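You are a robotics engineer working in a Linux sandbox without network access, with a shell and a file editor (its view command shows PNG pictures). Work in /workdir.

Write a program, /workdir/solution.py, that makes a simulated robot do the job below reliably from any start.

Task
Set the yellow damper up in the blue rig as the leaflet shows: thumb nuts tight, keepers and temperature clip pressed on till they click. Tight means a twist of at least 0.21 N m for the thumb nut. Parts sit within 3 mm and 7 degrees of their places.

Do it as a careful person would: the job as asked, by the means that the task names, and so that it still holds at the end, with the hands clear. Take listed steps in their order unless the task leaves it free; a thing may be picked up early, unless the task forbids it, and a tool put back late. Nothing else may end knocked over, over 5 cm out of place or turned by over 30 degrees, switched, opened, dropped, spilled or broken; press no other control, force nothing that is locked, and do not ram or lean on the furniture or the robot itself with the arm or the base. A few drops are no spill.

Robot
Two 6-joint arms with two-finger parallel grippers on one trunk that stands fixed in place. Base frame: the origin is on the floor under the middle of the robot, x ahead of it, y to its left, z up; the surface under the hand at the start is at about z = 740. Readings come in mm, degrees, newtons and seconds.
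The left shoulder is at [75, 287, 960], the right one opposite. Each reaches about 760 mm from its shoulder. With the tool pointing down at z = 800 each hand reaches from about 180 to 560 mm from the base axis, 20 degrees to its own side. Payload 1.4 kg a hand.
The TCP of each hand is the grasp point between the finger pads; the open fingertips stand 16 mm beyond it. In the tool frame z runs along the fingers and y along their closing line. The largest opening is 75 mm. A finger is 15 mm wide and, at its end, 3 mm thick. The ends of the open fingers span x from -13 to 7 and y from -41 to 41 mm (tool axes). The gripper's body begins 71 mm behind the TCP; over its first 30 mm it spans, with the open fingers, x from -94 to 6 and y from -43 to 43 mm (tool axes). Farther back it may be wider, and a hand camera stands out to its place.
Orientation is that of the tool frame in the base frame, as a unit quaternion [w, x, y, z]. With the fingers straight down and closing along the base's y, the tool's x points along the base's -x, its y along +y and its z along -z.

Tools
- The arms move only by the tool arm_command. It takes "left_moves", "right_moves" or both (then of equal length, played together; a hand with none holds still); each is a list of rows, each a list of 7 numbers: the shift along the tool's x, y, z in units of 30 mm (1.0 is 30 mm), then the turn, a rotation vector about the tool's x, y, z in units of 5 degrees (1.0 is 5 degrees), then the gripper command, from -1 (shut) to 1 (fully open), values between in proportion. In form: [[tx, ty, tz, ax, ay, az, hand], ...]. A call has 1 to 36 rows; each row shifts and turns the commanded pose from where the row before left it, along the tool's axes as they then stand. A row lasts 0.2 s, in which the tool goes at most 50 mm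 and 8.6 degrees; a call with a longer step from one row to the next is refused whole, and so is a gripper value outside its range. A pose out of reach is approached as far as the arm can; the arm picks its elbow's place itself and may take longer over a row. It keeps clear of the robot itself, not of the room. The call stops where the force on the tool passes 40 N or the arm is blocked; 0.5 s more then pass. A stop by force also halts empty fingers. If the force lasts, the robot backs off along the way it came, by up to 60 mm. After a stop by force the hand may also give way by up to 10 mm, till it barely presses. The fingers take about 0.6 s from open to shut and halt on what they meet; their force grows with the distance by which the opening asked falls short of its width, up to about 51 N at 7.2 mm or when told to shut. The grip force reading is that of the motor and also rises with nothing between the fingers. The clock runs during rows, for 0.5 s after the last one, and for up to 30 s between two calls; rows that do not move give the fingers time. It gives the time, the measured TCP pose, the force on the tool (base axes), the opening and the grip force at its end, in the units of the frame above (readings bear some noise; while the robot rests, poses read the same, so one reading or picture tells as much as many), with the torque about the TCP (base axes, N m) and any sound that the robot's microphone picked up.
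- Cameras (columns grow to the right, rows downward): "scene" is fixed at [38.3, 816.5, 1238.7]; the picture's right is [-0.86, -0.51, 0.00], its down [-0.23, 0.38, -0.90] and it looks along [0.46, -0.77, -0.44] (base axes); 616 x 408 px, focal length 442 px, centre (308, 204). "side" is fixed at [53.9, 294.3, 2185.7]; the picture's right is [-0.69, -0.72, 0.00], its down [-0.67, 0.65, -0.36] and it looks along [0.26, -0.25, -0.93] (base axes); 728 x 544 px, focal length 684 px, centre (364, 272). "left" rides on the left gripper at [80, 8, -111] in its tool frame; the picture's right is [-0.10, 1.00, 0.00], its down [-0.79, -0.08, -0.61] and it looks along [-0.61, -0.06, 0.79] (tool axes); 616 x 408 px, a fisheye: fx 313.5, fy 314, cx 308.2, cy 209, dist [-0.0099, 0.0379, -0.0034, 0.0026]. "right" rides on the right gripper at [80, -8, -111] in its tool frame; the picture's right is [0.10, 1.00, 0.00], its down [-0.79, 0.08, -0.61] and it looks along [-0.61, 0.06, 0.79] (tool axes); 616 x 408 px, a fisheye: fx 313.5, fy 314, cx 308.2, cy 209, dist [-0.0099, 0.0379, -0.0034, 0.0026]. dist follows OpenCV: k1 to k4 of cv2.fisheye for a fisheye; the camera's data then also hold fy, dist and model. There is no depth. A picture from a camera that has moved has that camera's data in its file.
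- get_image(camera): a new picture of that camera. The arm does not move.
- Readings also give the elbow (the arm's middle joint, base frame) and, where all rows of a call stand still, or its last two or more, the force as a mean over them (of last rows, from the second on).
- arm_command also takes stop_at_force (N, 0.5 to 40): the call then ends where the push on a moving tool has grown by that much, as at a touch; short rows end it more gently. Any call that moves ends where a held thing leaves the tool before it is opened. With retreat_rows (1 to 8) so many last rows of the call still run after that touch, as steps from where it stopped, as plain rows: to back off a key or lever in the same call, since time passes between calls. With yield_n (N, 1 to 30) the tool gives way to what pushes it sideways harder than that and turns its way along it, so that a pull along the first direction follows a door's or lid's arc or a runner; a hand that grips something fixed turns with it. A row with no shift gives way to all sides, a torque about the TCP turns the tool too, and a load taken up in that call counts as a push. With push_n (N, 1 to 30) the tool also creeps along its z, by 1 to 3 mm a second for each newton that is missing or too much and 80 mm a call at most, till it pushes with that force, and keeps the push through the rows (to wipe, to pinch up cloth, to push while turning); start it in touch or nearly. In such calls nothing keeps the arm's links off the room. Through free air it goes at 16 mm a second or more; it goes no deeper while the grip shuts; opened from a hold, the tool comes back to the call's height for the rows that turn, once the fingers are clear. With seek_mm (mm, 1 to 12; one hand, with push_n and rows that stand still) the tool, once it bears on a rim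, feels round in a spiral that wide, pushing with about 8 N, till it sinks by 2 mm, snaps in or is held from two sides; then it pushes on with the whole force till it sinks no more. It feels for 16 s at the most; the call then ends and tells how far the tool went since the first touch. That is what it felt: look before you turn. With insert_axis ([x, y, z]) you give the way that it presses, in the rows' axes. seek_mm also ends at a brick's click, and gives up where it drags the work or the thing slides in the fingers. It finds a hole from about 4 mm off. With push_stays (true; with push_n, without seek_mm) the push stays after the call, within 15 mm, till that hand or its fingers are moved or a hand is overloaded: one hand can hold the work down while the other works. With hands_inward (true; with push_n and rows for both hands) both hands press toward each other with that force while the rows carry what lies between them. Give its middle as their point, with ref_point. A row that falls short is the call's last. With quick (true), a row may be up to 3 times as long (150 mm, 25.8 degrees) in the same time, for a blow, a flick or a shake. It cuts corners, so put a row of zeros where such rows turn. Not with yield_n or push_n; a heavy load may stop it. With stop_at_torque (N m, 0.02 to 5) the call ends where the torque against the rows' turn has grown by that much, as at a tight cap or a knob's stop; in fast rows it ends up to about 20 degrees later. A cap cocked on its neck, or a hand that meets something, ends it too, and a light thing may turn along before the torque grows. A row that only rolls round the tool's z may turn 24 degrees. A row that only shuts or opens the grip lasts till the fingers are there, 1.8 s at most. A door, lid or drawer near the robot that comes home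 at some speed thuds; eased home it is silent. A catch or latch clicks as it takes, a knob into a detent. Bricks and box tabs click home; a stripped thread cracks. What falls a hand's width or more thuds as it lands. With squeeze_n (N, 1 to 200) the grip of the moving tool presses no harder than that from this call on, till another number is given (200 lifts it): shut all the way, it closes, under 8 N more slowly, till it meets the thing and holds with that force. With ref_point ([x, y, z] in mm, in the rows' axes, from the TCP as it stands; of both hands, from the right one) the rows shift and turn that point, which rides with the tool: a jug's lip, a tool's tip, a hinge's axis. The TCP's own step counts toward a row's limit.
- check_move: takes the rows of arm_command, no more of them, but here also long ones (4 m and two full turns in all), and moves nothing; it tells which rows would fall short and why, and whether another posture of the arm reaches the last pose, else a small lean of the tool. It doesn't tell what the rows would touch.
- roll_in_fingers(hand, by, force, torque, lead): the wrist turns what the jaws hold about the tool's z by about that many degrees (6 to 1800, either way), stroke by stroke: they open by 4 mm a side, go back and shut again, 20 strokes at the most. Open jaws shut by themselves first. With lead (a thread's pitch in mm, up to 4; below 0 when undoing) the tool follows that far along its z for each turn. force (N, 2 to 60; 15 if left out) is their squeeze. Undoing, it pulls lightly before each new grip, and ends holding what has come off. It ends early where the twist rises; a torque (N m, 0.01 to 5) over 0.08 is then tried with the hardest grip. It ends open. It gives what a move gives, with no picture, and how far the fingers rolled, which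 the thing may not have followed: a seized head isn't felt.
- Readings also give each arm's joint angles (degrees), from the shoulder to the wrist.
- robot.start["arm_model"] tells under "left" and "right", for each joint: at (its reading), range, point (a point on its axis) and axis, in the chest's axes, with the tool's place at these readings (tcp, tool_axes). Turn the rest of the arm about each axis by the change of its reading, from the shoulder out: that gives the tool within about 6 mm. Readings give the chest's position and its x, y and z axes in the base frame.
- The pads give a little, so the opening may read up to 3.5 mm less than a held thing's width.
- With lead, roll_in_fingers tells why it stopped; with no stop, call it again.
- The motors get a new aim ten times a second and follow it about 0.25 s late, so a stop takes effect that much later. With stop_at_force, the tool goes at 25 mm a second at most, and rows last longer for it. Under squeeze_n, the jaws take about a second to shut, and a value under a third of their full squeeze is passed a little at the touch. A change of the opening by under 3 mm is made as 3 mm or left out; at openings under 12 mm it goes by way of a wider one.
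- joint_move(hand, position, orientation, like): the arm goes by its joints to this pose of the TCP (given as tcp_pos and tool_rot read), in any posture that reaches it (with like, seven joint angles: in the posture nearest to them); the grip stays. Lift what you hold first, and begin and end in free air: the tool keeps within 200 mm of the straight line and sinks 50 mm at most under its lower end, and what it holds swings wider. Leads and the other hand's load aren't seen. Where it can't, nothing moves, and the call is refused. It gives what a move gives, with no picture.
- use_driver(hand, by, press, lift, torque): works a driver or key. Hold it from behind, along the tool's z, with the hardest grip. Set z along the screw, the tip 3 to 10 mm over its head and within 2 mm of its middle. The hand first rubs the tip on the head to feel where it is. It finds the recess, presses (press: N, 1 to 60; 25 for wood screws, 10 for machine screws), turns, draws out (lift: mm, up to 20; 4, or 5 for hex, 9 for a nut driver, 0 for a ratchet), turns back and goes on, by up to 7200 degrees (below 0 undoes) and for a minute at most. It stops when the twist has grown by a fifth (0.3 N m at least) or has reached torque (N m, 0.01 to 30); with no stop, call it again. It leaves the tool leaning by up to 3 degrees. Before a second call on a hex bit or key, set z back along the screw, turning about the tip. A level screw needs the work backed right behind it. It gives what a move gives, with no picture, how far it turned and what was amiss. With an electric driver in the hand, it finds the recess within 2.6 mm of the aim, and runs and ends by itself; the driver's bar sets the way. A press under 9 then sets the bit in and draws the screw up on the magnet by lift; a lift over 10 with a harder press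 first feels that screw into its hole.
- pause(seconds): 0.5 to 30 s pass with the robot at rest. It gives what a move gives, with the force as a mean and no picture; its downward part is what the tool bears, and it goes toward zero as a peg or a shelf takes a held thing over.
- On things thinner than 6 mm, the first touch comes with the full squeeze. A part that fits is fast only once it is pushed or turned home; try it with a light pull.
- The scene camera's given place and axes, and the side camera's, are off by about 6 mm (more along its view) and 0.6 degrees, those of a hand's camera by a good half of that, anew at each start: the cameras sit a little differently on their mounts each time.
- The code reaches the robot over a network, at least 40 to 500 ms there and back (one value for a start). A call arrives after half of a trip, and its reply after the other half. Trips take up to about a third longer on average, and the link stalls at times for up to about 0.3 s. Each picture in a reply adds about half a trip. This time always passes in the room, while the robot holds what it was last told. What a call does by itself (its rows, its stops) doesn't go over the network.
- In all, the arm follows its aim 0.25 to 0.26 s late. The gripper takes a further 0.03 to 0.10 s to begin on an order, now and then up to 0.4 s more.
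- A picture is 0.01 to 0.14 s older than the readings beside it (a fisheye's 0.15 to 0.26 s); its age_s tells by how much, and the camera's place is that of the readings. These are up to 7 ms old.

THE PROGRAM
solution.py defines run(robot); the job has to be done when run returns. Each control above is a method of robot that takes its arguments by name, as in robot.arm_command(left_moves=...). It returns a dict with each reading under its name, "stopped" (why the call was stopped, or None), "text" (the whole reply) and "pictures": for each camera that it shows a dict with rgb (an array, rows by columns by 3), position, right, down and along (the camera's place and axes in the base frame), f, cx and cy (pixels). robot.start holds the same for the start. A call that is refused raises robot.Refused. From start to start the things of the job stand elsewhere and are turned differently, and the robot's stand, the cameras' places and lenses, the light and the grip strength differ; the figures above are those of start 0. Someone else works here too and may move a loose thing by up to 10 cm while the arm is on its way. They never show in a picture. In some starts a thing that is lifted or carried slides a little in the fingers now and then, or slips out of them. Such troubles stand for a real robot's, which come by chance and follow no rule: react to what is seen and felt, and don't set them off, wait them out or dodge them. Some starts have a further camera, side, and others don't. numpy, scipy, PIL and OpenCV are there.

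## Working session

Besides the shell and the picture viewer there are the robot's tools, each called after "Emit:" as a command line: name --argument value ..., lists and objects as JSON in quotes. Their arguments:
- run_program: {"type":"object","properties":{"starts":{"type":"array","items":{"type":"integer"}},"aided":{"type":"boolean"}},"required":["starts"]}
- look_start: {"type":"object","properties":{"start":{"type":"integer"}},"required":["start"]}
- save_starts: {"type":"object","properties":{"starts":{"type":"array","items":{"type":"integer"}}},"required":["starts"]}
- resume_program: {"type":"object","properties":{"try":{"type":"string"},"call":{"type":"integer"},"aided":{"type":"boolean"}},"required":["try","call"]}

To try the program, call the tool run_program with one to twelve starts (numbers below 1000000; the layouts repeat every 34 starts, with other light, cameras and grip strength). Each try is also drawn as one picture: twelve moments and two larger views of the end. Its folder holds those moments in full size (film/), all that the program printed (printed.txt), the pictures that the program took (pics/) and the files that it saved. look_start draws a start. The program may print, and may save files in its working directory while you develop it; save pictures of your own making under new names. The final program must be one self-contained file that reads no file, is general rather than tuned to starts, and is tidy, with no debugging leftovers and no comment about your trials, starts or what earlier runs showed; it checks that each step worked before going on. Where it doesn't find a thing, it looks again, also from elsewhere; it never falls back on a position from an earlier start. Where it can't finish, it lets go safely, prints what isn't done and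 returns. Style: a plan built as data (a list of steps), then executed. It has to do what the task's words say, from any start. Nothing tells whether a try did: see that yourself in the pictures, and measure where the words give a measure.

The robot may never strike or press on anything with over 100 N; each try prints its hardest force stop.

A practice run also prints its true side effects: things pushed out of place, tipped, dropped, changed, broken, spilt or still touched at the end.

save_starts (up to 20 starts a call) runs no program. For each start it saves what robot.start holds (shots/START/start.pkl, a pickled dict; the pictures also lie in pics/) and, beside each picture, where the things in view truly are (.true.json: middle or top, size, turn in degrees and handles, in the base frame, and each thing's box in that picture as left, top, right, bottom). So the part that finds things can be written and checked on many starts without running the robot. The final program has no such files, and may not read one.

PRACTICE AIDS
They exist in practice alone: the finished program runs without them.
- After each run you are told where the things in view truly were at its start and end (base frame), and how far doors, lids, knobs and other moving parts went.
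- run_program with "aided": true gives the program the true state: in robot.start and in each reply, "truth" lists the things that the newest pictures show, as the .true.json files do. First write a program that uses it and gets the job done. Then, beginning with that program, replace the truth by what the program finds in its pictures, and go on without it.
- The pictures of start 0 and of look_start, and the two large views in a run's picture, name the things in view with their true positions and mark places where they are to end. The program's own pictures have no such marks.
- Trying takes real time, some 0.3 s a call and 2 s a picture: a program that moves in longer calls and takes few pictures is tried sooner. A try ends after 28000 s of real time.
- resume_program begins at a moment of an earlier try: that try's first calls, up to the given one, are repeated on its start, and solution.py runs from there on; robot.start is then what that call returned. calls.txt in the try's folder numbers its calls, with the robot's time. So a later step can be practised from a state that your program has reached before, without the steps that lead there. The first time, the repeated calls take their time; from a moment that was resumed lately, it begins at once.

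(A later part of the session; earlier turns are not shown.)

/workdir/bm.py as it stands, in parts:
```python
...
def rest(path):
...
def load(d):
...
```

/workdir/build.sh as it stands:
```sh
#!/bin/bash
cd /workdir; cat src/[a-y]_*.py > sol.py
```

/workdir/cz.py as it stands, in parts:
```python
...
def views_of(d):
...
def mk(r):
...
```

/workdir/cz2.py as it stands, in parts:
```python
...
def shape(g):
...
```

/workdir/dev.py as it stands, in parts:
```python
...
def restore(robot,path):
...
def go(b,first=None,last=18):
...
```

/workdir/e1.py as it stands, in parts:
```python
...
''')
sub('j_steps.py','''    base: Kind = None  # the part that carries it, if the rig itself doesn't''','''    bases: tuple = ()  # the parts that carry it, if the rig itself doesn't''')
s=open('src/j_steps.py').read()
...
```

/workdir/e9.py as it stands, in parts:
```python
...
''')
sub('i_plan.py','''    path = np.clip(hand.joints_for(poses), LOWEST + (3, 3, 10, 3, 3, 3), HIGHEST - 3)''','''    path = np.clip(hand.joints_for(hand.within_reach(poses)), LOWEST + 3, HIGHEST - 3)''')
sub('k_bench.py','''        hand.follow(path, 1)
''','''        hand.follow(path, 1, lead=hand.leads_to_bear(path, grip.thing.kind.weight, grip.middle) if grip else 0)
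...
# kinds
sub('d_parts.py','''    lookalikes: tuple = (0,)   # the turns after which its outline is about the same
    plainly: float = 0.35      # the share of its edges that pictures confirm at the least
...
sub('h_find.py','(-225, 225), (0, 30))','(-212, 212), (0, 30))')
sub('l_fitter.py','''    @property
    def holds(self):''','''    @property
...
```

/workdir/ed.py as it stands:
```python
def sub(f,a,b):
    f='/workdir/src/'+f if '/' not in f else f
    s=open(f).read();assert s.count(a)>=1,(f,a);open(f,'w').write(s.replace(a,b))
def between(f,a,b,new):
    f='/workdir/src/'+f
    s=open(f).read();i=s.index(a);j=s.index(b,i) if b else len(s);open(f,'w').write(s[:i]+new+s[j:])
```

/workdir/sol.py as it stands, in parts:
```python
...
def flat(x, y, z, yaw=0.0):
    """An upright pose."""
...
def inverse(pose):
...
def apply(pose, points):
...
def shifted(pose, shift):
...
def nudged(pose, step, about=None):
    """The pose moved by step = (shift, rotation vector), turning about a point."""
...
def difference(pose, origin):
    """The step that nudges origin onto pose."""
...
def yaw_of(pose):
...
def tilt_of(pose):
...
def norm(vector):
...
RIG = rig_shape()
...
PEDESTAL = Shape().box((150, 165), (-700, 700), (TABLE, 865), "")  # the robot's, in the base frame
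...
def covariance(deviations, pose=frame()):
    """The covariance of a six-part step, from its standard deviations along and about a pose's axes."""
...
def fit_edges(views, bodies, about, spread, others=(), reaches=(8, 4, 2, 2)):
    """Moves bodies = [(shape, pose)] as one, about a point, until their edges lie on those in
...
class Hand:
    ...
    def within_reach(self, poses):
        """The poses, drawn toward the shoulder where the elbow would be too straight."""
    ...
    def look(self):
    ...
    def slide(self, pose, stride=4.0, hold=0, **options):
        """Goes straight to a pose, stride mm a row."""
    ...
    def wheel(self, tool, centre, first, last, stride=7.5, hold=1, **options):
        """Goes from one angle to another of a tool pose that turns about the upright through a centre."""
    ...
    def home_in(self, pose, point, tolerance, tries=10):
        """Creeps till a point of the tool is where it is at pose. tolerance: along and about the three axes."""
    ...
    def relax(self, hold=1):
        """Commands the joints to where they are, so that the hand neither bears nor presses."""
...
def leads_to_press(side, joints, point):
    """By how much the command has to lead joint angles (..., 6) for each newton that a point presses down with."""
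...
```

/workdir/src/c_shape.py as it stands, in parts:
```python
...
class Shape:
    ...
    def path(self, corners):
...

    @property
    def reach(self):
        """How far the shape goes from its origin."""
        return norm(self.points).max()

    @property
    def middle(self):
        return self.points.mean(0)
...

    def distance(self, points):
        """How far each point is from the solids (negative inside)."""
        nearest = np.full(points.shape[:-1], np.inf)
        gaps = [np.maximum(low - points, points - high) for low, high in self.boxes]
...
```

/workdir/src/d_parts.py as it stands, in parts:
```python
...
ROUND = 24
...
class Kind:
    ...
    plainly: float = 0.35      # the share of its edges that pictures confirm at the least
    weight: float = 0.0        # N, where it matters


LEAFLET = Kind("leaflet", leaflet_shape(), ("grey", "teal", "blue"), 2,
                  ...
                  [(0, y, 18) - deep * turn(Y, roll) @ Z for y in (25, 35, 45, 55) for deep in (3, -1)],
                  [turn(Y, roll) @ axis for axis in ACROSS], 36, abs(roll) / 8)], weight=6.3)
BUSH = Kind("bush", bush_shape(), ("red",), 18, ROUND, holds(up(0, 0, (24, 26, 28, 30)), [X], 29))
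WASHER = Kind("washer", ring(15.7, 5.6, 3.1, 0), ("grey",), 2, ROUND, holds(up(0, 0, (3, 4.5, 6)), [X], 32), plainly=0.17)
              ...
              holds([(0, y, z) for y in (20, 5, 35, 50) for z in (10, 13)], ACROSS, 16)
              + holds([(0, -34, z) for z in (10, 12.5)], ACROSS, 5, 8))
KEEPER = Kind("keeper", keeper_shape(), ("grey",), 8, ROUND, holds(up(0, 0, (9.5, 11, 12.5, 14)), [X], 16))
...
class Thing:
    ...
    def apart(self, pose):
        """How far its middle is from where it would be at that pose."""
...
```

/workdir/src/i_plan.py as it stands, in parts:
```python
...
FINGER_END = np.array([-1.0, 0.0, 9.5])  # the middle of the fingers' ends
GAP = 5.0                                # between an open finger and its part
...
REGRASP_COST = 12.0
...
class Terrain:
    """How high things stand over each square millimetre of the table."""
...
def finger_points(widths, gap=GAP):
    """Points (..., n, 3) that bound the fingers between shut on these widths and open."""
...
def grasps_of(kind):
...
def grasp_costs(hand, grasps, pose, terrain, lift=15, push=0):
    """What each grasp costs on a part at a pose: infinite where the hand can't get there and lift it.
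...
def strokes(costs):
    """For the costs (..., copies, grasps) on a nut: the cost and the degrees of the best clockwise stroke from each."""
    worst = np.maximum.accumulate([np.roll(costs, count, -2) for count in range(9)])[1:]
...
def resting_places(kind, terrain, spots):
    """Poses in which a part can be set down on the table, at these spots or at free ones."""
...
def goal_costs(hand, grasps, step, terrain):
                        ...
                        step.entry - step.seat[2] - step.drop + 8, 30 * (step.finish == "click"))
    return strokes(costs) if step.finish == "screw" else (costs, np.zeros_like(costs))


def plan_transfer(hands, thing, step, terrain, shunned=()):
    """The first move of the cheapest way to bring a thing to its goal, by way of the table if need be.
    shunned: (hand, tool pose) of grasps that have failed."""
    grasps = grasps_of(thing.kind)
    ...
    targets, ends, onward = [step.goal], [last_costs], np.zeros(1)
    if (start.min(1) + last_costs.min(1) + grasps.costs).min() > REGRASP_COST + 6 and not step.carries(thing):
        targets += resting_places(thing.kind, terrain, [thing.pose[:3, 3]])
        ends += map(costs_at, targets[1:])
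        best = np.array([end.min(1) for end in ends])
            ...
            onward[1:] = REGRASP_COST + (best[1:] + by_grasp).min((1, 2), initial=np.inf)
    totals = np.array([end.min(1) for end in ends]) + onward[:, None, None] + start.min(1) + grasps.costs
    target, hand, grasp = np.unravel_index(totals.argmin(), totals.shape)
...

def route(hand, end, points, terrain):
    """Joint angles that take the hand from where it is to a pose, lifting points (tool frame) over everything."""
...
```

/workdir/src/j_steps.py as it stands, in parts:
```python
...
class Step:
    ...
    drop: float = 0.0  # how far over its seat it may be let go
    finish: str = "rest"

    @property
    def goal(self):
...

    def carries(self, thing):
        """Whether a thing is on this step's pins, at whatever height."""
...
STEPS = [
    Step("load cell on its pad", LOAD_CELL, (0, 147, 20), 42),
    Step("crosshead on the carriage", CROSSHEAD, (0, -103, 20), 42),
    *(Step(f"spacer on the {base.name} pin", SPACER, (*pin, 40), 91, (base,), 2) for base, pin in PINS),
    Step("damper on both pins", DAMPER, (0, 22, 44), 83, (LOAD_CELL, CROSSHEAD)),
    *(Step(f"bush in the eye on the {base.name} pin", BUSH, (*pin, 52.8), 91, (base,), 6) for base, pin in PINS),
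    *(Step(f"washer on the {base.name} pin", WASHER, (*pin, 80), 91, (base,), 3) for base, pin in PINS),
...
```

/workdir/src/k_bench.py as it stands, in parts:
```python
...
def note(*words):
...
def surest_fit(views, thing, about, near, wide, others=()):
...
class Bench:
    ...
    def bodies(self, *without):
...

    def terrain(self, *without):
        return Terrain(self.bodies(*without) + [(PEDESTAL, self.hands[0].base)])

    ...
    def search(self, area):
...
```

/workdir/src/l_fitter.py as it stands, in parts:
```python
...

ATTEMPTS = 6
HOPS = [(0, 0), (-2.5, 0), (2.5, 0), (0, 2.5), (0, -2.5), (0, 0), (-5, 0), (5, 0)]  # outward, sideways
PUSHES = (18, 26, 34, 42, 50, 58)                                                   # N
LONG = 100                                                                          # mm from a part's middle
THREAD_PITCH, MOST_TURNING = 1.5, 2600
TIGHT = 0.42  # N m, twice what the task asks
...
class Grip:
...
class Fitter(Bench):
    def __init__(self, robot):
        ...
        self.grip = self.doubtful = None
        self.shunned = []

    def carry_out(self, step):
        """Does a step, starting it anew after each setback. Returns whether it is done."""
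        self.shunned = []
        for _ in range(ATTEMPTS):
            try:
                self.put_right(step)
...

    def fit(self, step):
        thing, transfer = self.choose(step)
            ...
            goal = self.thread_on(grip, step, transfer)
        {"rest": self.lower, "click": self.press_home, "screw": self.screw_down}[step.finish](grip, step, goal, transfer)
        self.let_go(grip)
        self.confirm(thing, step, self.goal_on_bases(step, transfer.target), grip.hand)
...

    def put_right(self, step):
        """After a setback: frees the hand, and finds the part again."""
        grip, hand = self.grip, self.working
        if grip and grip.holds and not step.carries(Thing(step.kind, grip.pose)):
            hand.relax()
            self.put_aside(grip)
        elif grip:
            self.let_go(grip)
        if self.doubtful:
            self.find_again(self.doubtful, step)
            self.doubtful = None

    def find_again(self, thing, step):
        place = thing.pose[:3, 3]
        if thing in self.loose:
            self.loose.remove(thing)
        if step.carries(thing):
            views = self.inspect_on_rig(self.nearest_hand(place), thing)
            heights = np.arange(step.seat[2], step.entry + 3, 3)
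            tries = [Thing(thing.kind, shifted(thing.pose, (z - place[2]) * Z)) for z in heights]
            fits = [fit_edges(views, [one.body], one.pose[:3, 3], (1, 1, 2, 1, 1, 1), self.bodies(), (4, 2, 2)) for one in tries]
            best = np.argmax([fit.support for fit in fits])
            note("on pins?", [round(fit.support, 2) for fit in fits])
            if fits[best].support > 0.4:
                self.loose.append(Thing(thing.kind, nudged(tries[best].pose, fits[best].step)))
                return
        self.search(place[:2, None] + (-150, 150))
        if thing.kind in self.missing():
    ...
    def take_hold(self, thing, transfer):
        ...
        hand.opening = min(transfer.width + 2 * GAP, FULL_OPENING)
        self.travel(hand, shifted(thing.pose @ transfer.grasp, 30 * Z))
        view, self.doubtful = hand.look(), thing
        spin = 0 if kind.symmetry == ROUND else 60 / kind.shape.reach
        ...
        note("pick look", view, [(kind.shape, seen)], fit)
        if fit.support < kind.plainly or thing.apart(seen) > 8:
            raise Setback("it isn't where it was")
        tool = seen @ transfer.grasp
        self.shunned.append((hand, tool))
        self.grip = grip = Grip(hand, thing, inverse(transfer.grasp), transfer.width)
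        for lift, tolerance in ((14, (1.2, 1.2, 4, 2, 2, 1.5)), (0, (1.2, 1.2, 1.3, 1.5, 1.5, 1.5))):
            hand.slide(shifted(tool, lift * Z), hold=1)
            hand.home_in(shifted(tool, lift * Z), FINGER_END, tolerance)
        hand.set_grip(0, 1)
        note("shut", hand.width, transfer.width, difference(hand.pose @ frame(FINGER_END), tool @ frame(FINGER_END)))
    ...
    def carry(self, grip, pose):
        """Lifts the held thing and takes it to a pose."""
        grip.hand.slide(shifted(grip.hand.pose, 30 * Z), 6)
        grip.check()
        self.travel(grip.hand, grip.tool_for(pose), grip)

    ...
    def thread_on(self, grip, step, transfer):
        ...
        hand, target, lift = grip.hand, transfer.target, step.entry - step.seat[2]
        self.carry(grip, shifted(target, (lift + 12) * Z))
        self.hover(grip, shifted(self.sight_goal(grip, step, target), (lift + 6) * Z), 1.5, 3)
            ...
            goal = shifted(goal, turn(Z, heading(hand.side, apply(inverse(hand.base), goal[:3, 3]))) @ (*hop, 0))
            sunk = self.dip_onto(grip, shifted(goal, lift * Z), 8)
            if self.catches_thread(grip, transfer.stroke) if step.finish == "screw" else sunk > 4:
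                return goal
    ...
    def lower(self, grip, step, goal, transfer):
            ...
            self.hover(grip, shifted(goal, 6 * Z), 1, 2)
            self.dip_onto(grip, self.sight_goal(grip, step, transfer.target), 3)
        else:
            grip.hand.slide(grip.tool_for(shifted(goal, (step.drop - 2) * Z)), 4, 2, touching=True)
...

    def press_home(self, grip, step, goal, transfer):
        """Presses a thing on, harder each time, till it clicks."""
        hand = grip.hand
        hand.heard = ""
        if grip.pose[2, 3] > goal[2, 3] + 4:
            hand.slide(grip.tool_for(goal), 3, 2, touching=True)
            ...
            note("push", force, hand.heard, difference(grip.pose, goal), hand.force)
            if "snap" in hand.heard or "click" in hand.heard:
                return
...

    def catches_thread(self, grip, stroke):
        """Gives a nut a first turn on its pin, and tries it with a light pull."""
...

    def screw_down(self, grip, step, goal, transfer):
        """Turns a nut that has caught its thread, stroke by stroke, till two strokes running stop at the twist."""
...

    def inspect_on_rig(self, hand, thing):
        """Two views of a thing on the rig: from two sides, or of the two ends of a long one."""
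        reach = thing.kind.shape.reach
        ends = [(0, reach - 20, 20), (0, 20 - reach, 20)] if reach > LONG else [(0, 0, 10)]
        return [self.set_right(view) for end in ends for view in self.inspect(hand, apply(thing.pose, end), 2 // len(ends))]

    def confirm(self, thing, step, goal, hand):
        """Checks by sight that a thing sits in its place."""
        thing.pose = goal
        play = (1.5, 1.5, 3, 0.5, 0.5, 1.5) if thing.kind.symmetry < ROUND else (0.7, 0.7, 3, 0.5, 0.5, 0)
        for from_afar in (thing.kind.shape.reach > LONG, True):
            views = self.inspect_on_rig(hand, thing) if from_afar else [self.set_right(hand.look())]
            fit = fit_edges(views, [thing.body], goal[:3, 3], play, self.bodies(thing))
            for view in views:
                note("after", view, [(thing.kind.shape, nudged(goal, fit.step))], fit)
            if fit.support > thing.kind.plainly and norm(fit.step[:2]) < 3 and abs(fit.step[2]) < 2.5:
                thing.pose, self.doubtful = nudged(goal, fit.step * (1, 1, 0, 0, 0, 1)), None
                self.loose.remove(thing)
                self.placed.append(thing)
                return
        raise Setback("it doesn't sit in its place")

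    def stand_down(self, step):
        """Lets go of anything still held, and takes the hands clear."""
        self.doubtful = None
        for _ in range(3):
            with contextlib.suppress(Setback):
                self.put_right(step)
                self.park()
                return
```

```bash
cd /workdir; cat > e10.py <<'E'
from ed import *
# ends of long parts
sub('d_parts.py','''    weight: float = 0.0        # N, where it matters
''','''    weight: float = 0.0        # N, where it matters
    eyes: tuple = ((0, 0, 0),)  # where it goes on pins, if they are far apart
''')
sub('d_parts.py','''abs(roll) / 8)], weight=6.3)''','''abs(roll) / 8)],
              weight=6.3, eyes=((0, 125, 0), (0, -125, 0)))''')
sub('d_parts.py','''ACROSS, 5, 8))''','''ACROSS, 5, 8), eyes=((0, 100, 0), (0, -100, 0)))''')
sub('d_parts.py','''    def distance(self, points):
        return self.kind.shape.distance(apply(inverse(self.pose), points))
''','''    @property
    def eyes(self):
        return apply(self.pose, self.kind.eyes)

    def distance(self, points):
        return self.kind.shape.distance(apply(inverse(self.pose), points))
''')
between('j_steps.py','    def carries(self','PINS =','''    def carries(self, thing, depth=-1):
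        """Whether a thing is on this step's pins, by that depth at the least."""
        if thing.kind is not self.kind or tilt_of(thing.pose) > 12:
            return False
        off = thing.eyes - apply(self.goal, self.kind.eyes)
        return norm(off[:, :2]).max() < 8 and -4 < off[:, 2].min() and off[:, 2].max() < self.entry - self.seat[2] - depth


''')
sub('j_steps.py','''91, (base,), 6) for base''','''91, (base,), 6, "twist")
      for base''')
sub('j_steps.py','''    finish: str = "rest"
''','''    finish: str = "rest"  # or "twist", "click", "screw"
''')
sub('i_plan.py','''if step.finish == "screw" else (costs''','''if step.finish in ("twist", "screw") else (costs''')
sub('i_plan.py','''on a nut: the cost''','''on a round part: the cost''')
sub('i_plan.py','''def plan_transfer(hands, thing, step, terrain, shunned=()):
    """The first move of the cheapest way to bring a thing to its goal, by way of the table if need be.
    shunned: (hand, tool pose) of grasps that have failed."""''','''def plan_transfer(hands, thing, step, terrain, shunned=(), aside=False):
    """The first move of the cheapest way to bring a thing to its goal, by way of the table if need be.
    shunned: (hand, tool pose) of grasps that have failed. aside: it has to go to a free place first."""''')
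sub('i_plan.py','''    if (start.min(1) + last_costs.min(1) + grasps.costs).min() > REGRASP_COST + 6 and not step.carries(thing):
        targets += resting_places(thing.kind, terrain, [thing.pose[:3, 3]])
''','''    if aside or (start.min(1) + last_costs.min(1) + grasps.costs).min() > REGRASP_COST + 6 and not step.carries(thing):
        targets += resting_places(thing.kind, terrain, [] if aside else [thing.pose[:3, 3]])
''')
sub('i_plan.py','''    totals = np.array([end.min(1)''','''    onward[0] = np.inf if aside else 0
    totals = np.array([end.min(1)''')
sub('i_plan.py','''def route(hand''','''def pick_cost(hands, thing, terrain):
    """What the easiest grasp on a thing costs."""
    grasps = grasps_of(thing.kind)
    return min((grasp_costs(hand, grasps, thing.pose, terrain) + grasps.costs).min() for hand in hands)


def approach(thing, transfer):
    """The line along which a hand backs off from a grasp, and how far it has to go to clear the thing."""
    tool = thing.pose @ transfer.grasp
    line = (Z - tool[:3, 2]) / norm(Z - tool[:3, 2])
    fingers = apply(tool, finger_points(transfer.width + 2 * GAP, 0))
    return line, max([14] + [far + 2 for far in range(12, 70, 2) if thing.distance(fingers + far * line).min() < 6])


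def route(hand''')
sub('k_bench.py','''    def terrain(self, *without):
        return Terrain(self.bodies(*without) + [(PEDESTAL, self.hands[0].base)])''','''    def terrain(self, *without, extra=()):
        return Terrain([*self.bodies(*without), *extra, (PEDESTAL, self.hands[0].base)])''')
L='l_fitter.py'
sub(L,'''LONG = 100                                                                          # mm from a part's middle
''','')
sub(L,'''        self.shunned = []
        for _ in range(ATTEMPTS):
            try:
                self.put_right(step)
                self.fit(step)''','''        self.shunned = []
        self.listen()
        for _ in range(ATTEMPTS):
            try:
                self.put_right(step)
                self.bring_forward(step)
                self.fit(step)''')
sub(L,'''    def fit(self, step):''','''    def listen(self):
        for hand in self.hands:
            hand.heard = ""

    @property
    def clicked(self):
        return any(sound in hand.heard for hand in self.hands for sound in ("snap", "click"))

    def bring_forward(self, step):
        """Moves the parts beside the rig that this step would put out of the hands' reach."""
        for thing in list(self.loose):
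            if thing.kind.holds and thing.kind is not step.kind and RIG.distance(thing.pose[:3, 3]) < 160:
                later = self.terrain(thing, extra=[(step.kind.shape, step.goal)])
                cost = pick_cost(self.hands, thing, later)
                if cost > AWKWARD and cost > pick_cost(self.hands, thing, self.terrain(thing)) + 2:
                    own = next(other for other in STEPS if other.kind is thing.kind)
                    transfer = plan_transfer(self.hands, thing, own, self.terrain(thing), self.shunned, aside=True)
                    note("bring forward", thing.kind.name, thing.pose[:3, 3], cost, transfer and transfer.target[:3, 3])
                    if transfer:
                        self.set_down(self.take_hold(thing, transfer), transfer.target)

    def fit(self, step):''')
sub(L,'''ATTEMPTS = 6
''','''ATTEMPTS = 6
AWKWARD = 14.0  # the cost of a grasp that is better avoided
''')
sub(L,'''        {"rest": self.lower, "click": self.press_home, "screw": self.screw_down}[step.finish](grip, step, goal, transfer)
''','''        finishes = {"rest": self.lower, "twist": self.work_in, "click": self.press_home, "screw": self.screw_down}
        finishes[step.finish](grip, step, goal, transfer)
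''')
between(L,'    def put_right(self','        self.search(place[:2','''    def put_right(self, step):
        """After a setback: frees the hand, and finds the part again."""
        grip = self.grip
        if grip and grip.holds:
            grip.hand.relax()
            held = Thing(grip.thing.kind, grip.pose)
            if not (step.carries(held, 5) or step.carries(held) and (self.clicked or self.is_pinned(grip))):
                self.put_aside(grip)
        if self.grip:
            self.let_go(grip)
        if self.doubtful:
            self.find_again(self.doubtful, step)
            self.doubtful = None

    def find_again(self, thing, step):
        place = thing.pose[:3, 3]
        if thing in self.loose:
            self.loose.remove(thing)
        if thing.kind is step.kind and norm(place[:2] - step.seat[:2]) < 25:
            thing = Thing(thing.kind, self.goal_on_bases(step, step.goal))
            if self.sight_on_pins(self.inspect_on_rig(self.nearest_hand(place), thing), thing, step):
                self.loose.append(thing)
                return
''')
between(L,'        self.travel(hand, shifted(thing.pose @ transfer.grasp, 30','        view, self.doubtful','''        line, clear = approach(thing, transfer)
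        self.travel(hand, hand.within_reach(shifted(thing.pose @ transfer.grasp, (clear + 16) * line)))
''')
sub(L,'''        if fit.support < kind.plainly or thing.apart(seen) > 8:
            raise Setback("it isn't where it was")
''','''        if fit.support < kind.plainly or thing.apart(seen) > 8:
            if fit.support > 0.5:
                thing.pose, self.doubtful = seen, None
            raise Setback("it isn't where it was")
''')
sub(L,'''        for lift, tolerance in ((14, (1.2, 1.2, 4, 2, 2, 1.5)), (0, (1.2, 1.2, 1.3, 1.5, 1.5, 1.5))):
            hand.slide(shifted(tool, lift * Z), hold=1)
            hand.home_in(shifted(tool, lift * Z), FINGER_END, tolerance)
''','''        for far, tolerance in ((clear, (1.2, 1.2, 4, 2, 2, 1.5)), (0, (1.2, 1.2, 1.3, 1.5, 1.5, 1.5))):
            hand.slide(shifted(tool, far * line), hold=1)
            hand.home_in(shifted(tool, far * line), FINGER_END, tolerance)
''')
sub(L,'''        grip.hand.slide(shifted(grip.hand.pose, 30 * Z), 6)
        grip.check()''','''        grip.hand.slide(shifted(grip.hand.pose, 30 * Z), 6)
        grip.check()''')
sub(L,'''        self.carry(grip, shifted(target, (lift + 12) * Z))''','''        self.carry(grip, shifted(target, (lift + 20) * Z))''')
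sub(L,'''        self.travel(grip.hand, grip.tool_for(pose), grip)''','''        self.travel(grip.hand, grip.hand.within_reach(grip.tool_for(pose)), grip)''')
sub(L,'''            sunk = self.dip_onto(grip, shifted(goal, lift * Z), 8)
            if self.catches_thread(grip, transfer.stroke) if step.finish == "screw" else sunk > 4:''','''            self.listen()
            sunk = self.dip_onto(grip, shifted(goal, lift * Z), 8)
            if self.catches_thread(grip, transfer.stroke) if step.finish == "screw" else sunk > 4 or self.clicked:''')
sub(L,'''transfer.target), 3)
''','''transfer.target), 1)
''')
sub(L,'''    def press_home(self''','''    def work_in(self, grip, step, goal, transfer):
        """Slides a thing down its pin and, where it meets a rim, presses and twists it till that gives way."""
        hand, stroke = grip.hand, min(transfer.stroke, 30)
        self.lower(grip, step, goal, transfer)
        for force in TWISTS:
            if grip.pose[2, 3] < goal[2, 3] + step.drop + 4:
                return
            tool, centre = grip.tool_for(shifted(goal, (grip.pose[2, 3] - goal[2, 3]) * Z)), goal[:3, 3]
            lead = force * leads_to_press(hand.side, hand.joints + hand.offsets, grip.held[:3, 3])
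            for first, last in ((0, -stroke), (-stroke, 0)):
                hand.wheel(tool, centre, first, last, 5, touching=True, lead=lead)
                note("twist", force, difference(grip.pose, goal), hand.force)
            grip.check()
        raise Setback("it won't go in")

    def press_home(self''')
sub(L,'''THREAD_PITCH, MOST''','''TWISTS = (6, 10, 14, 18, 18)                                                        # N
THREAD_PITCH, MOST''')
sub(L,'''        hand.heard = ""
        if grip.pose''','''        if grip.pose''')
sub(L,'''            if "snap" in hand.heard or "click" in hand.heard:''','''            if self.clicked:''')
between(L,'    def catches_thread(self','    def screw_down','''    def is_pinned(self, grip):
        """Tries by a light push sideways whether the held thing is on a pin."""
        hand, tool, before = grip.hand, grip.hand.pose, grip.pose
        hand.slide(shifted(tool, (0, 11, 1.5)), hold=2, touching=True)
        moved = grip.pose[1, 3] - before[1, 3]
        note("pushed sideways", difference(grip.pose, before))
        hand.slide(shifted(tool, (moved > 5) * 2 * Z), hold=1, touching=True)
        return moved < 5

    def catches_thread(self, grip, stroke):
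        """Gives a nut a first turn on its pin. Returns whether it has caught."""
        hand, centre = grip.hand, grip.pose[:3, 3]
        lead = 3 * leads_to_press(hand.side, hand.joints + hand.offsets, grip.held[:3, 3])
        hand.wheel(hand.pose, centre, 0, -min(stroke, 45), touching=True, lead=lead, may_stop=True, stop_at_torque=TIGHT)
        return self.is_pinned(grip)

''')
between(L,'    def inspect_on_rig(self','    def stand_down','''    def inspect_on_rig(self, hand, thing):
        """Two views of a thing on the rig: from two sides, or of the two ends of a long one."""
        return [self.set_right(view) for eye in thing.eyes for view in self.inspect(hand, eye + 15 * Z, 2 // len(thing.eyes))]

    def sight_on_pins(self, views, thing, step):
        """Fits a thing at each height from its seat to the top of its pins. Returns whether it is there."""
        spin = 0 if thing.kind.symmetry == ROUND else 1.5
        near, others = covariance((0.7 + spin / 2, 0.7 + spin / 2, 1.5, 0.5, 0.5, spin)), self.bodies(thing)
        tries = [Thing(thing.kind, shifted(thing.pose, z * Z)) for z in np.arange(0, step.entry - step.seat[2] + 3, 3)]
        fits = [fit_edges(views, [one.body], one.pose[:3, 3], near, others, (6, 3, 2)) for one in tries]
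        if spin:
            fits[0] = surest_fit(views, thing, thing.pose[:3, 3], near, covariance((4, 4, 1, 0.5, 0.5, 2)), others)
        best = np.argmax([fit.support + 0.03 * (fit is fits[0]) for fit in fits])
        thing.pose = nudged(tries[best].pose, fits[best].step)
        for view in views:
            note("after", view, [thing.body], fits[best], [round(fit.support, 2) for fit in fits])
        return fits[best].support > thing.kind.plainly

    def confirm(self, thing, step, goal, hand):
        """Checks by sight that a thing sits in its place."""
        for from_afar in (len(thing.eyes) > 1, True):
            thing.pose = goal
            seats = thing.eyes
            views = self.inspect_on_rig(hand, thing) if from_afar else [self.set_right(hand.look())]
            if self.sight_on_pins(views, thing, step) and norm(thing.eyes - seats).max() < 3.5:
                thing.pose, self.doubtful = flat(*thing.pose[:2, 3], goal[2, 3], yaw_of(thing.pose)), None
                self.loose.remove(thing)
                self.placed.append(thing)
                return
        raise Setback("it doesn't sit in its place")

''')
E
python e10.py && ./build.sh && python -c "import sol" && sed -n 60,140p src/c_shape.py
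```

```text
        return self

    @property
    def reach(self):
        """How far the shape goes from its origin."""
        return norm(self.points).max()

    @property
    def middle(self):
        return self.points.mean(0)

    def edges(self, eye):
        """Points and tangents of all edges, with the cylinders' outlines as seen from eye."""
        points, tangents = [self.points], [self.tangents]
        for spine, radius, axis in self.outlines:
            toward = eye - spine[0]
            toward = toward - (toward @ axis) * axis
            distance = norm(toward)
            if distance > 1.5 * radius:
                cosine = radius / distance
                across = np.cross(axis, toward) * np.sqrt(1 - cosine ** 2)
                for side in (1, -1):
                    points.append(spine + (toward * cosine + side * across) * cosine)
                    tangents.append(np.broadcast_to(axis, spine.shape))
        return np.vstack(points), np.vstack(tangents)

    def hides(self, eye, points, grow=-0.25):
        """Which of the points lie behind the solids, grown by a margin, as seen from eye."""
        rays = points - eye
        rays = np.where(np.abs(rays) < 1e-9, 1e-9, rays)
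        hidden = np.zeros(len(points), bool)
        for low, high in self.boxes:
            first, second = (low - grow - eye) / rays, (high + grow - eye) / rays
            enter, leave = np.minimum(first, second).max(1), np.maximum(first, second).min(1)
            hidden |= (enter < leave) & (enter < 1) & (leave > 0)
        for foot, radius, length, axis in self.cylinders:
            across = [(axis + 1) % 3, (axis + 2) % 3]
            start, step = (eye - foot)[across], rays[:, across]
            a, b = (step * step).sum(1), step @ start
            root = np.sqrt(np.maximum(b * b - a * (start @ start - (radius + grow) ** 2), 0))
            first = (foot[axis] - grow - eye[axis]) / rays[:, axis]
            second = (foot[axis] + length + grow - eye[axis]) / rays[:, axis]
            enter = np.maximum(np.minimum(first, second), (-b - root) / a)
            leave = np.minimum(np.maximum(first, second), (-b + root) / a)
            hidden |= (enter < leave) & (enter < 1) & (leave > 0)
        return hidden

    def skin(self, spacing):
        """Points all over the solids' surfaces."""
        def steps(low, high):
            return np.linspace(low, high, int(np.ceil((high - low) / spacing)) + 1)

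        faces = []
        for box, axis in itertools.product(self.boxes, range(3)):
            lines = [box[:, axis] if other == axis else steps(*box[:, other]) for other in range(3)]
            faces.append(np.stack(np.meshgrid(*lines), -1).reshape(-1, 3))
        for foot, radius, length, axis in self.cylinders:
            rims = [(radius, along) for along in steps(0, length)]
            rims += itertools.product(steps(0, radius)[:-1], (0, length))
            for size, along in rims:
                angles = steps(0, 2 * np.pi * size) / max(size, 1e-9)
                faces.append(foot + np.insert(size * np.c_[np.cos(angles), np.sin(angles)], axis, along, 1))
        return np.vstack(faces)

    def distance(self, points):
        """How far each point is from the solids (negative inside)."""
        nearest = np.full(points.shape[:-1], np.inf)
        gaps = [np.maximum(low - points, points - high) for low, high in self.boxes]
        for foot, radius, length, axis in self.cylinders:
            offset = points - foot
            gaps.append(np.stack([norm(np.delete(offset, axis, -1)) - radius,
                                  np.abs(offset[..., axis] - length / 2) - length / 2], -1))
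        for gap in gaps:
            nearest = np.minimum(nearest, norm(np.maximum(gap, 0)) + np.minimum(gap.max(-1), 0))
        return nearest
```

```bash
cd /workdir; cat > t_conf.py <<'E'
from bm import *
from cz import views_of,mk
import collections
last={}
def nt(*a):
    if a[0]=='after': last['fit']=a[3];last['all']=a[4]
sol.note=nt
P=collections.defaultdict(list);A=collections.defaultdict(list)
prev={2:0,3:1,7:5,8:6,9:7,10:8,16:15,17:16,5:2,6:3}
for d in sorted(glob.glob('runs/039_*')):
    R_=[r for r in views_of(d[5:]) if r['tag']=='after'];cs=[]
    while os.path.exists(d+'/c%d.pkl'%len(cs)): cs.append(pickle.load(open(d+'/c%d.pkl'%len(cs),'rb'))[0])
    V={}
    for i in range(len(cs)-1):
        rs=[r for r in R_ if cs[i]<r['n']<=cs[i+1]];rs=[r for r in rs if r['n']==rs[-1]['n']];V[i]=[mk(r) for r in rs]
        b=rest(d+'/c%d.pkl'%(i+1));t=b.placed.pop();step=STEPS[i];g=b.goal_on_bases(step,step.goal);t.pose=g;e=t.eyes
        b.sight_on_pins(V[i],t,step);P[i].append('%s:%.2f/%.0f,%.1f'%(d[-2:],last['fit'].support,(t.eyes-e)[:,2].mean(),norm((t.eyes-e)[:,:2]).max()))
        if i in prev and i not in(5,6):
            t.pose=g;b.sight_on_pins(V[prev[i]],t,step);A[i].append('%.2f/%.0f'%(last['fit'].support,(t.eyes-e)[0,2]))
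for i in P:
    print(i,STEPS[i].kind.name,' '.join(P[i]))
    if A[i]: print('    absent',' '.join(A[i]))
E
time python t_conf.py
```

```text
0 load cell 13:0.61/-0,0.6 14:0.83/0,0.4 15:0.71/0,0.2 16:0.68/0,0.5 17:0.74/-0,1.3 18:0.70/1,0.5 20:0.75/0,0.5 21:0.79/0,0.7 23:0.83/0,0.4 25:0.68/0,0.5 26:0.74/0,0.7 27:0.65/-0,0.9
1 crosshead 13:0.80/-0,0.5 14:0.77/-0,0.3 15:0.66/-1,0.1 16:0.72/0,0.4 17:0.78/-0,0.2 18:0.75/0,0.3 20:0.76/0,0.2 21:0.70/-0,0.7 23:0.84/0,0.5 25:0.78/-0,0.4 26:0.73/-0,0.9 27:0.73/0,0.5
2 spacer 13:0.44/-1,0.4 14:0.48/-1,1.1 15:0.48/0,0.1 16:0.66/2,0.4 17:0.55/1,0.7 18:0.38/-1,1.1 20:0.55/1,0.5 21:0.41/-0,0.3 23:0.43/-1,0.7 25:0.40/0,0.4 26:0.64/2,1.9 27:0.39/-1,0.9
    absent 0.48/38 0.10/9 0.35/44 0.15/30 0.23/52 0.16/31 0.44/53 0.18/51 0.38/45 0.19/44 0.22/32 0.27/44
3 spacer 13:0.62/-0,0.2 14:0.60/-0,0.2 15:0.54/0,0.1 16:0.59/2,0.6 17:0.71/3,1.0 18:0.51/-0,0.2 20:0.59/1,1.1 21:0.58/1,0.5 23:0.61/-0,0.7 25:0.63/-0,0.7 26:0.49/-1,0.3 27:0.61/2,0.8
    absent 0.28/50 0.19/32 0.20/40 0.11/38 0.16/1 0.19/31 0.16/14 0.24/26 0.41/51 0.29/36 0.16/1 0.15/36
4 damper 13:0.55/1,1.6 14:0.60/0,1.4 15:0.58/-0,3.4 16:0.69/0,1.7 18:0.65/1,1.4 20:0.68/0,3.2 23:0.69/0,2.1 25:0.48/2,0.7 26:0.74/1,0.4 27:0.67/0,2.7
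5 bush 13:0.58/-0,0.3 14:0.64/1,0.7 16:0.58/0,1.1 18:0.61/1,0.6 20:0.59/21,1.6 23:0.65/-0,0.8 25:0.53/0,0.6 26:0.63/0,0.2 27:0.59/18,0.9
6 bush 13:0.58/0,0.8 14:0.54/-1,0.7 16:0.55/-0,0.5 18:0.53/0,0.2 20:0.54/19,0.7 23:0.62/20,0.5 25:0.57/0,0.8 26:0.49/0,0.5 27:0.46/-0,0.3
7 washer 13:0.57/-0,0.7 14:0.60/-1,0.8 16:0.68/0,0.4 18:0.60/-0,0.2 20:0.56/-1,0.7 23:0.73/0,0.6 25:0.57/1,0.6 26:0.64/3,1.8 27:0.63/2,1.7
    absent 0.21/1 0.34/0 0.25/-1 0.32/-1 0.43/9 0.28/-2 0.19/-2 0.36/-1 0.38/13
8 washer 13:0.62/0,0.4 14:0.51/-0,0.4 16:0.66/-0,0.4 18:0.57/-0,0.7 20:0.66/2,1.7 23:0.70/1,0.6 25:0.54/-0,0.7 26:0.69/1,0.5 27:0.50/-0,0.5
    absent 0.26/-2 0.15/-0 0.24/-0 0.13/-1 0.42/3 0.33/12 0.15/-1 0.12/-1 0.47/2
9 thumb nut 13:0.46/-0,0.3 14:0.54/-0,0.4 16:0.41/-1,0.7 18:0.50/-0,0.1 20:0.53/-0,1.1 23:0.61/0,0.6 25:0.43/-1,1.1 26:0.64/0,0.5
    absent 0.17/-2 0.17/0 0.16/0 0.15/-0 0.20/10 0.23/-2 0.35/-2 0.14/0
10 thumb nut 13:0.62/-0,0.4 14:0.59/-0,0.7 16:0.59/-0,0.4 18:0.43/-0,0.7 20:0.62/0,0.9 23:0.54/0,0.2 25:0.51/0,0.3 26:0.58/0,0.2
    absent 0.07/1 0.14/9 0.14/8 0.05/0 0.14/-1 0.27/-3 0.05/1 0.31/-2
11 sensor 13:0.63/0,0.7 14:0.56/0,0.3 16:0.61/1,0.7 18:0.61/0,0.6 20:0.67/1,0.4 23:0.60/-0,0.9 25:0.61/0,0.8 26:0.51/-0,0.9
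12 keeper 13:0.64/0,0.2 14:0.55/1,0.2 18:0.69/5,0.7 20:0.73/1,0.3 23:0.64/1,0.1 25:0.60/0,0.2 26:0.75/1,0.1
13 keeper 13:0.70/1,0.3 14:0.65/1,0.2 23:0.54/1,0.1 26:0.81/3,0.4
14 temperature clip 13:0.56/0,0.2 14:0.59/0,0.8 23:0.63/0,0.2 26:0.62/0,0.8
15 saddle 13:0.58/-0,0.7 14:0.64/-0,1.4 23:0.56/-0,1.0 26:0.65/-0,0.2
16 weight 13:0.66/-0,0.5 14:0.63/-0,0.9 23:0.76/-0,0.7 26:0.73/-0,0.8
    absent 0.15/-1 0.26/34 0.17/32 0.25/31
17 weight 13:0.52/1,0.5 14:0.58/-0,0.3 23:0.77/-0,0.7 26:0.40/0,0.5
    absent 0.15/22 0.22/0 0.22/18 0.18/-2
real	0m38.641s
user	0m37.658s
sys	0m0.705s
```

```bash
cd /workdir; python - <<'E'
from ed import *
sub('l_fitter.py','return fits[best].support > thing.kind.plainly','return fits[best].support > 0.36')
E
./build.sh; cat > solution.py <<'E'
import sys;sys.path.insert(0,'/workdir')
from dev import *
def run(robot):
    s=os.getcwd().split('start')[-1]
    b=restore(robot,'/workdir/runs/039_start%s/c5.pkl'%s);go(b,5,11)
E
sed -i 's/^ATTEMPTS = 6/ATTEMPTS = 2/' sol.py
```

```text
(no output)
```

Emit:
resume_program --try "039_start15" --call 318 --aided true

```text
start 15: the program ran to its end; ended at 700 s after 68 calls; force stops 0; side effects: w rig bush0 is still touched; picture: runs/041_start15/film.png
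truly, at the start (base frame, mm): load cell middle [637.0, 449.0, 775.0], turned 86.0 degrees; crosshead block middle [721.0, -313.0, 775.0], turned 79.0 degrees; test damper middle [428.0, -20.0, 758.0], turned -100.0 degrees; eye spacer middle [461.0, 424.0, 746.0], turned -165.0 degrees; eye bush middle [360.0, 387.0, 753.0], turned 11.0 degrees; eye washer middle [534.0, 459.0, 760.0], turned -68.0 degrees; load weight middle [389.0, -291.0, 747.0], turned -30.0 degrees; eye spacer middle [471.0, -205.0, 746.0], turned 109.0 degrees; eye bush middle [506.0, -78.0, 753.0], turned 80.0 degrees; eye washer middle [557.0, 404.0, 760.0], turned -68.0 degrees; load weight middle [630.0, -419.0, 747.0], turned 12.0 degrees; stroke sensor middle [510.0, 85.0, 748.0], turned 85.0 degrees; load saddle middle [575.0, -214.0, 762.0], turned 0.0 degrees; thumb nut middle [366.0, 271.0, 748.0], turned -57.0 degrees; sensor keeper middle [717.0, 220.0, 747.0], turned 166.0 degrees; thumb nut middle [525.0, -330.0, 748.0], turned -101.0 degrees
truly, at the end (base frame, mm): load cell middle [616.0, 256.0, 795.0], turned -88.0 degrees; crosshead block middle [615.0, -37.0, 795.0], turned -89.0 degrees; test damper middle [614.0, 99.0, 802.0], turned -90.0 degrees; eye spacer middle [617.0, 224.0, 786.0], turned 164.0 degrees; eye bush middle [616.0, 225.0, 825.0], turned -136.0 degrees; eye washer middle [534.0, 459.0, 760.0], turned -68.0 degrees; load weight middle [389.0, -291.0, 747.0], turned -30.0 degrees; eye spacer middle [615.0, -25.0, 786.0], turned 154.0 degrees; eye bush middle [506.0, -78.0, 753.0], turned 80.0 degrees; eye washer middle [557.0, 404.0, 760.0], turned -68.0 degrees; load weight middle [630.0, -419.0, 747.0], turned 12.0 degrees; stroke sensor middle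 [510.0, 85.0, 748.0], turned 85.0 degrees; load saddle middle [575.0, -214.0, 762.0], turned 0.0 degrees; thumb nut middle [366.0, 271.0, 748.0], turned -57.0 degrees; sensor keeper middle [717.0, 220.0, 747.0], turned 166.0 degrees; thumb nut middle [525.0, -330.0, 748.0], turned -101.0 degrees
bush in the eye on the load cell pin: stopped in row 9 (left hand): the arm was blocked; the commanded pose is now the measured one
bush in the eye on the load cell pin: stopped in row 9 (left hand): the arm was blocked; the commanded pose is now the measured one
FAILED 5
```

```bash
cd /workdir; cat runs/041_start15/log.txt | cut -c1-200; cut -c1-260 runs/041_start15/calls.log | tail -45
```

```text
[318 580] == bush in the eye on the load cell pin left 22.97 29 True 30.00 pitch 37.50 at [ 0.  0. 30.] [-255.3   309.94    0.  ]
[322 591] pick look step [ 0.6  -0.37 -0.2  -0.    0.    0.  ] sup 0.69 n 198
[325 596] shut 27.00 29 [ 0.66  0.24  0.76  0.24  0.15 -0.37]
[330 605] held step [-0.09 -0.14  0.03  0.34  0.81  0.  ] sup 0.69 n 153
[330 605] rig step [ 0.58  0.45  0.17 -0.06  0.   -0.03] sup 0.65 n 750
[330 605] base step [ 0.62 -0.11  0.    0.    0.    0.4 ] sup 0.69 n 159
[334 610] held step [-0.02 -0.21  0.01  0.39  0.81  0.01] sup 0.72 n 153
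[334 610] rig step [ 0.09  0.77  0.43 -0.03  0.01 -0.04] sup 0.62 n 792
[334 610] base step [-0.03  0.09  0.    0.    0.    0.18] sup 0.68 n 196
[342 622] dip [0.49 0.23 0.  ] [ 1.09 -1.01  0.44  1.98] -> [ 0.71  0.38 -0.83] [-2.5 -0.2  4.2]
[345 624] held step [-0.05 -0.16  0.03  0.48  1.03  0.01] sup 0.68 n 153
[345 624] rig step [ 0.53  0.44 -0.21 -0.04  0.03 -0.07] sup 0.65 n 747
[345 624] base step [-0.02 -0.03  0.    0.   -0.   -0.03] sup 0.66 n 180
[353 637] dip [0.24 0.43 0.  ] [ 2.91  0.15 -0.27  0.64] -> [-0.36  0.75 -8.35] [-1.4  0.9  1.4]
[354 640] down [ 1.38 -1.3  19.52 -0.11 -0.19  0.12] [-1.6  0.7  8.9]
[355 642] twist 6 [  0.94   1.61  19.32   0.09  -0.03 -29.98] [-4.3 -0.6  4. ]
[356 644] twist 6 [-0.36  1.1  18.33  0.07  0.22 -0.28] [3.7 0.9 4.5]
[357 647] twist 10 [ -1.73   0.84  18.06  -0.71   0.42 -29.84] [-2.4  0.2  8.7]
[358 649] twist 10 [-1.1   1.04 17.59  0.17  0.3  -0.46] [ 3.5 -0.7  8.1]
[359 651] twist 14 [ -3.19  -0.04  17.37  -1.26   0.55 -29.87] [-1.4  1.2 13. ]
[360 654] twist 14 [-3.21  1.4  15.93  0.17  0.53 -0.87] [ 1.9  0.3 13.8]
[361 657] SETBACK stopped in row 9 (left hand): the arm was blocked; the commanded pose is now the measured one
[374 676] rig step [ 0.49  0.35  0.22  0.02 -0.07  0.05] sup 0.68 n 232
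[374 676] rig step [ 0.22  0.44 -0.02 -0.07  0.06 -0.02] sup 0.65 n 824
[374 676] after step [-0.35 -0.24  0.8   0.03 -0.21  0.  ] sup 0.66 n 392 [0.25, 0.18, 0.16, 0.24, 0.26, 0.65, 0.66, 0.66, 0.26, 0.22, 0.11, 0.11, 0.1, 0.11]
[374 676] after step [-0.35 -0.24  0.8   0.03 -0.21  0.  ] sup 0.66 n 392 [0.25, 0.18, 0.16, 0.24, 0.26, 0.65, 0.66, 0.66, 0.26, 0.22, 0.11, 0.11, 0.1, 0.11]
[374 676] == bush in the eye on the load cell pin left 21.40 29 True 30.00 pitch 60.20 at [ 0.  0. 30.] [  0.43 146.63  71.6 ]
[378 683] pick look step [-0.18  0.54 -1.    0.   -0.    0.  ] sup 0.59 n 175
[382 690] shut 27.80 29 [ 0.26  0.09  0.17  0.07 -0.01  0.15]
[383 692] down [ 2.39  0.09 17.6  -0.05 -1.14  0.1 ] [-7.2  1.9  7.7]
[384 694] twist 6 [  0.63   0.33  17.35  -0.04  -0.35 -30.48] [-1.7 -0.1  5.4]
[385 697] twist 6 [-0.98  0.47 15.89 -0.13  0.11 -0.57] [ 3.6 -0.4  4.2]
[386 700] SETBACK stopped in row 9 (left hand): the arm was blocked; the commanded pose is now the measured one
[386 700] STEP 5 FAILED cpu 6.56 [([616.0, 225.0, 825.0], -136.0, 1, [812.0, 839.0]), ([506.0, -78.0, 753.0], 80.0, 0, [740.0, 767.0])]
338 arm_command 615.7 left [614.8, 228.8, 862.2] F[-1.2, -0.7, 1.4] T[-0.04, -0.01, -0.03] w27.0 {'left_moves': 5} 
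339 arm_command 617.4 left [614.7, 229.7, 861.4] F[1.7, -0.8, 0.8] T[-0.02, 0.05, -0.01] w27.0 {'left_moves': 5} 
340 arm_command 619.0 left [614.6, 229.2, 861.2] F[-2.9, -0.9, 1.2] T[0.02, 0.01, 0.0] w27.0 {'left_moves': 5} 
341 arm_command 621.0 left [614.5, 229.2, 859.4] F[-3.0, 0.0, 2.3] T[-0.03, 0.04, -0.07] w27.0 {'left_moves': 6} 
342 arm_command 622.2 left [614.4, 229.3, 859.1] F[-2.5, -0.2, 4.2] T[-0.01, 0.09, 0.0] w27.0 {'left_moves': 3} 
343 arm_command 623.4 left [615.9, 227.3, 869.4] F[-0.2, 0.4, -1.7] T[0.03, -0.05, 0.05] w27.0 {'left_moves': 3} 
344 pause 624.5 right [173.8, -549.8, 961.8] F[-0.1, -1.2, 0.2] T[0.0, 0.01, 0.03] w39.7 {'seconds': 0.5} 
346 arm_command 626.1 left [610.2, 224.0, 863.4] F[6.0, -0.5, -0.3] T[0.01, 0.12, 0.01] w27.0 {'left_moves': 3} 
347 arm_command 627.7 left [610.5, 224.2, 862.7] F[3.6, -0.4, 0.1] T[0.0, 0.03, -0.06] w27.0 {'left_moves': 5} 
348 arm_command 629.4 left [611.7, 225.0, 863.0] F[3.7, -1.0, -0.7] T[-0.03, 0.05, -0.04] w27.0 {'left_moves': 5} 
349 arm_command 631.0 left [611.6, 226.0, 862.8] F[3.4, -0.5, -0.5] T[0.0, 0.05, -0.06] w27.0 {'left_moves': 5} 
350 arm_command 632.6 left [611.7, 225.8, 862.9] F[4.9, -0.3, 0.0] T[0.01, 0.02, -0.03] w27.0 {'left_moves': 5} 
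351 arm_command 634.3 left [611.8, 225.6, 863.0] F[2.8, 0.2, -0.4] T[0.0, 0.01, -0.04] w27.0 {'left_moves': 5} 
352 arm_command 636.1 left [611.1, 225.8, 855.5] F[0.0, 1.3, 0.4] T[0.01, 0.0, -0.04] w27.0 {'left_moves': 6} 
353 arm_command 637.4 left [610.9, 226.1, 851.0] F[-1.4, 0.9, 1.4] T[0.01, 0.03, -0.06] w27.0 {'left_moves': 3} 
354 arm_command 639.8 left [612.2, 226.0, 840.3] F[-1.6, 0.7, 8.9] T[0.1, 0.11, 0.02] w27.0 {'left_moves': 9} 
355 arm_command 642.0 left [613.1, 231.2, 842.1] F[-4.3, -0.6, 4.0] T[-0.03, -0.13, 0.02] w27.0 {'left_moves': 8} 
356 arm_command 644.3 left [610.7, 226.5, 840.5] F[3.7, 0.9, 4.5] T[-0.03, -0.08, -0.07] w27.0 {'left_moves': 8} 
357 arm_command 646.7 left [610.8, 230.8, 840.9] F[-2.4, 0.2, 8.7] T[0.07, -0.14, 0.07] w27.0 {'left_moves': 9} 
358 arm_command 649.0 left [610.0, 226.4, 839.8] F[3.5, -0.7, 8.1] T[-0.01, -0.12, -0.08] w27.0 {'left_moves': 8} 
359 arm_command 651.4 left [609.5, 230.2, 840.2] F[-1.4, 1.2, 13.0] T[0.07, -0.18, 0.05] w27.0 {'left_moves': 9} 
360 arm_command 653.6 left [608.0, 226.8, 838.2] F[1.9, 0.3, 13.8] T[0.0, -0.15, -0.08] w27.0 {'left_moves': 8} 
361 arm_command 656.6 left [613.6, 229.7, 842.1] F[2.0, 1.4, 2.2] T[0.07, -0.04, 0.03] w27.0 {'left_moves': 9} stops so far: 1 | stopped in row 9 (left hand): the arm was blocked; the commanded pose is now the measured one
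362 joint_move 657.4 left [614.3, 229.9, 843.0] F[2.3, 0.6, 1.7] T[0.04, 0.0, -0.02] w27.0 {} stops so far: 1
363 arm_command 658.6 left [614.7, 230.2, 843.1] F[0.1, 0.3, -0.9] T[0.02, -0.04, -0.01] w27.0 {'left_moves': 3} stops so far: 1
364 arm_command 659.9 left [614.8, 230.0, 843.1] F[-0.6, 0.2, -0.3] T[-0.01, -0.04, -0.01] w27.0 {'left_moves': 3} stops so far: 1
365 arm_command 661.3 left [614.7, 230.1, 843.1] F[-0.4, 0.1, -1.0] T[-0.02, -0.02, 0.04] w37.8 {'left_moves': 3} stops so far: 1
366 arm_command 663.2 left [612.1, 230.3, 856.6] F[-4.3, -0.3, -0.2] T[0.01, 0.02, 0.0] w37.8 {'left_moves': 6} stops so far: 1
367 joint_move 664.1 left [611.2, 230.3, 856.9] F[-3.4, -0.6, -0.8] T[-0.01, 0.0, -0.01] w37.8 {} stops so far: 1
368 arm_command 669.3 left [620.2, 219.4, 874.0] F[4.9, -1.0, 1.6] T[-0.04, 0.11, -0.04] w37.8 {'left_moves': 22} stops so far: 1
369 pause 670.4 right [174.1, -549.7, 962.0] F[0.0, -0.5, 0.7] T[-0.01, -0.01, 0.0] w39.7 {'seconds': 0.5} stops so far: 1
371 joint_move 671.4 left [620.3, 219.3, 874.1] F[5.4, -1.9, 1.0] T[-0.04, 0.09, -0.06] w37.8 {} stops so far: 1
372 arm_command 675.0 left [612.0, 225.8, 848.1] F[4.2, -1.8, 0.9] T[0.04, 0.05, 0.04] w37.8 {'left_moves': 14} stops so far: 1
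373 pause 676.1 right [174.1, -549.7, 962.0] F[0.0, 0.6, 0.0] T[-0.02, 0.01, -0.02] w39.7 {'seconds': 0.5} stops so far: 1
375 joint_move 679.1 left [612.4, 226.0, 848.2] F[4.2, -1.0, 0.6] T[0.07, 0.03, 0.05] w37.8 {} stops so far: 1
376 arm_command 682.3 left [598.5, 227.4, 858.1] F[3.5, -0.5, -1.0] T[0.05, 0.02, 0.02] w37.8 {'left_moves': 12} stops so far: 1
377 pause 683.4 right [174.1, -549.7, 962.0] F[0.5, -0.4, 0.4] T[0.01, -0.02, 0.02] w39.7 {'seconds': 0.5} stops so far: 1
379 arm_command 685.4 left [606.3, 229.0, 847.4] F[-3.6, 0.0, 2.0] T[0.01, 0.05, 0.01] w37.8 {'left_moves': 5} stops so far: 1
380 arm_command 687.2 left [612.2, 225.7, 831.8] F[-3.5, 0.6, 0.7] T[-0.06, 0.05, -0.02] w37.8 {'left_moves': 6} stops so far: 1
381 arm_command 688.8 left [612.5, 224.0, 832.2] F[-3.6, 0.5, 1.3] T[-0.05, 0.04, -0.04] w37.8 {'left_moves': 5} stops so far: 1
382 arm_command 690.1 left [612.8, 224.5, 832.3] F[-4.3, 0.6, 0.9] T[-0.04, 0.04, -0.01] w27.8 {'left_moves': 2} stops so far: 1
383 arm_command 691.9 left [614.2, 224.4, 831.3] F[-7.2, 1.9, 7.7] T[-0.05, 0.14, 0.0] w27.8 {'left_moves': 6} stops so far: 1
384 arm_command 694.4 left [615.2, 229.4, 832.1] F[-1.7, -0.1, 5.4] T[-0.02, -0.14, 0.03] w27.8 {'left_moves': 9} stops so far: 1
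385 arm_command 696.6 left [611.7, 224.8, 831.2] F[3.6, -0.4, 4.2] T[-0.06, -0.05, -0.08] w27.8 {'left_moves': 8} stops so far: 1
386 arm_command 699.5 left [615.4, 228.6, 832.2] F[-0.3, 1.0, 2.4] T[0.03, 0.01, 0.0] w27.8 {'left_moves': 9} stops so far: 2 | stopped in row 9 (left hand): the arm was blocked; the commanded pose is now the measured one
```

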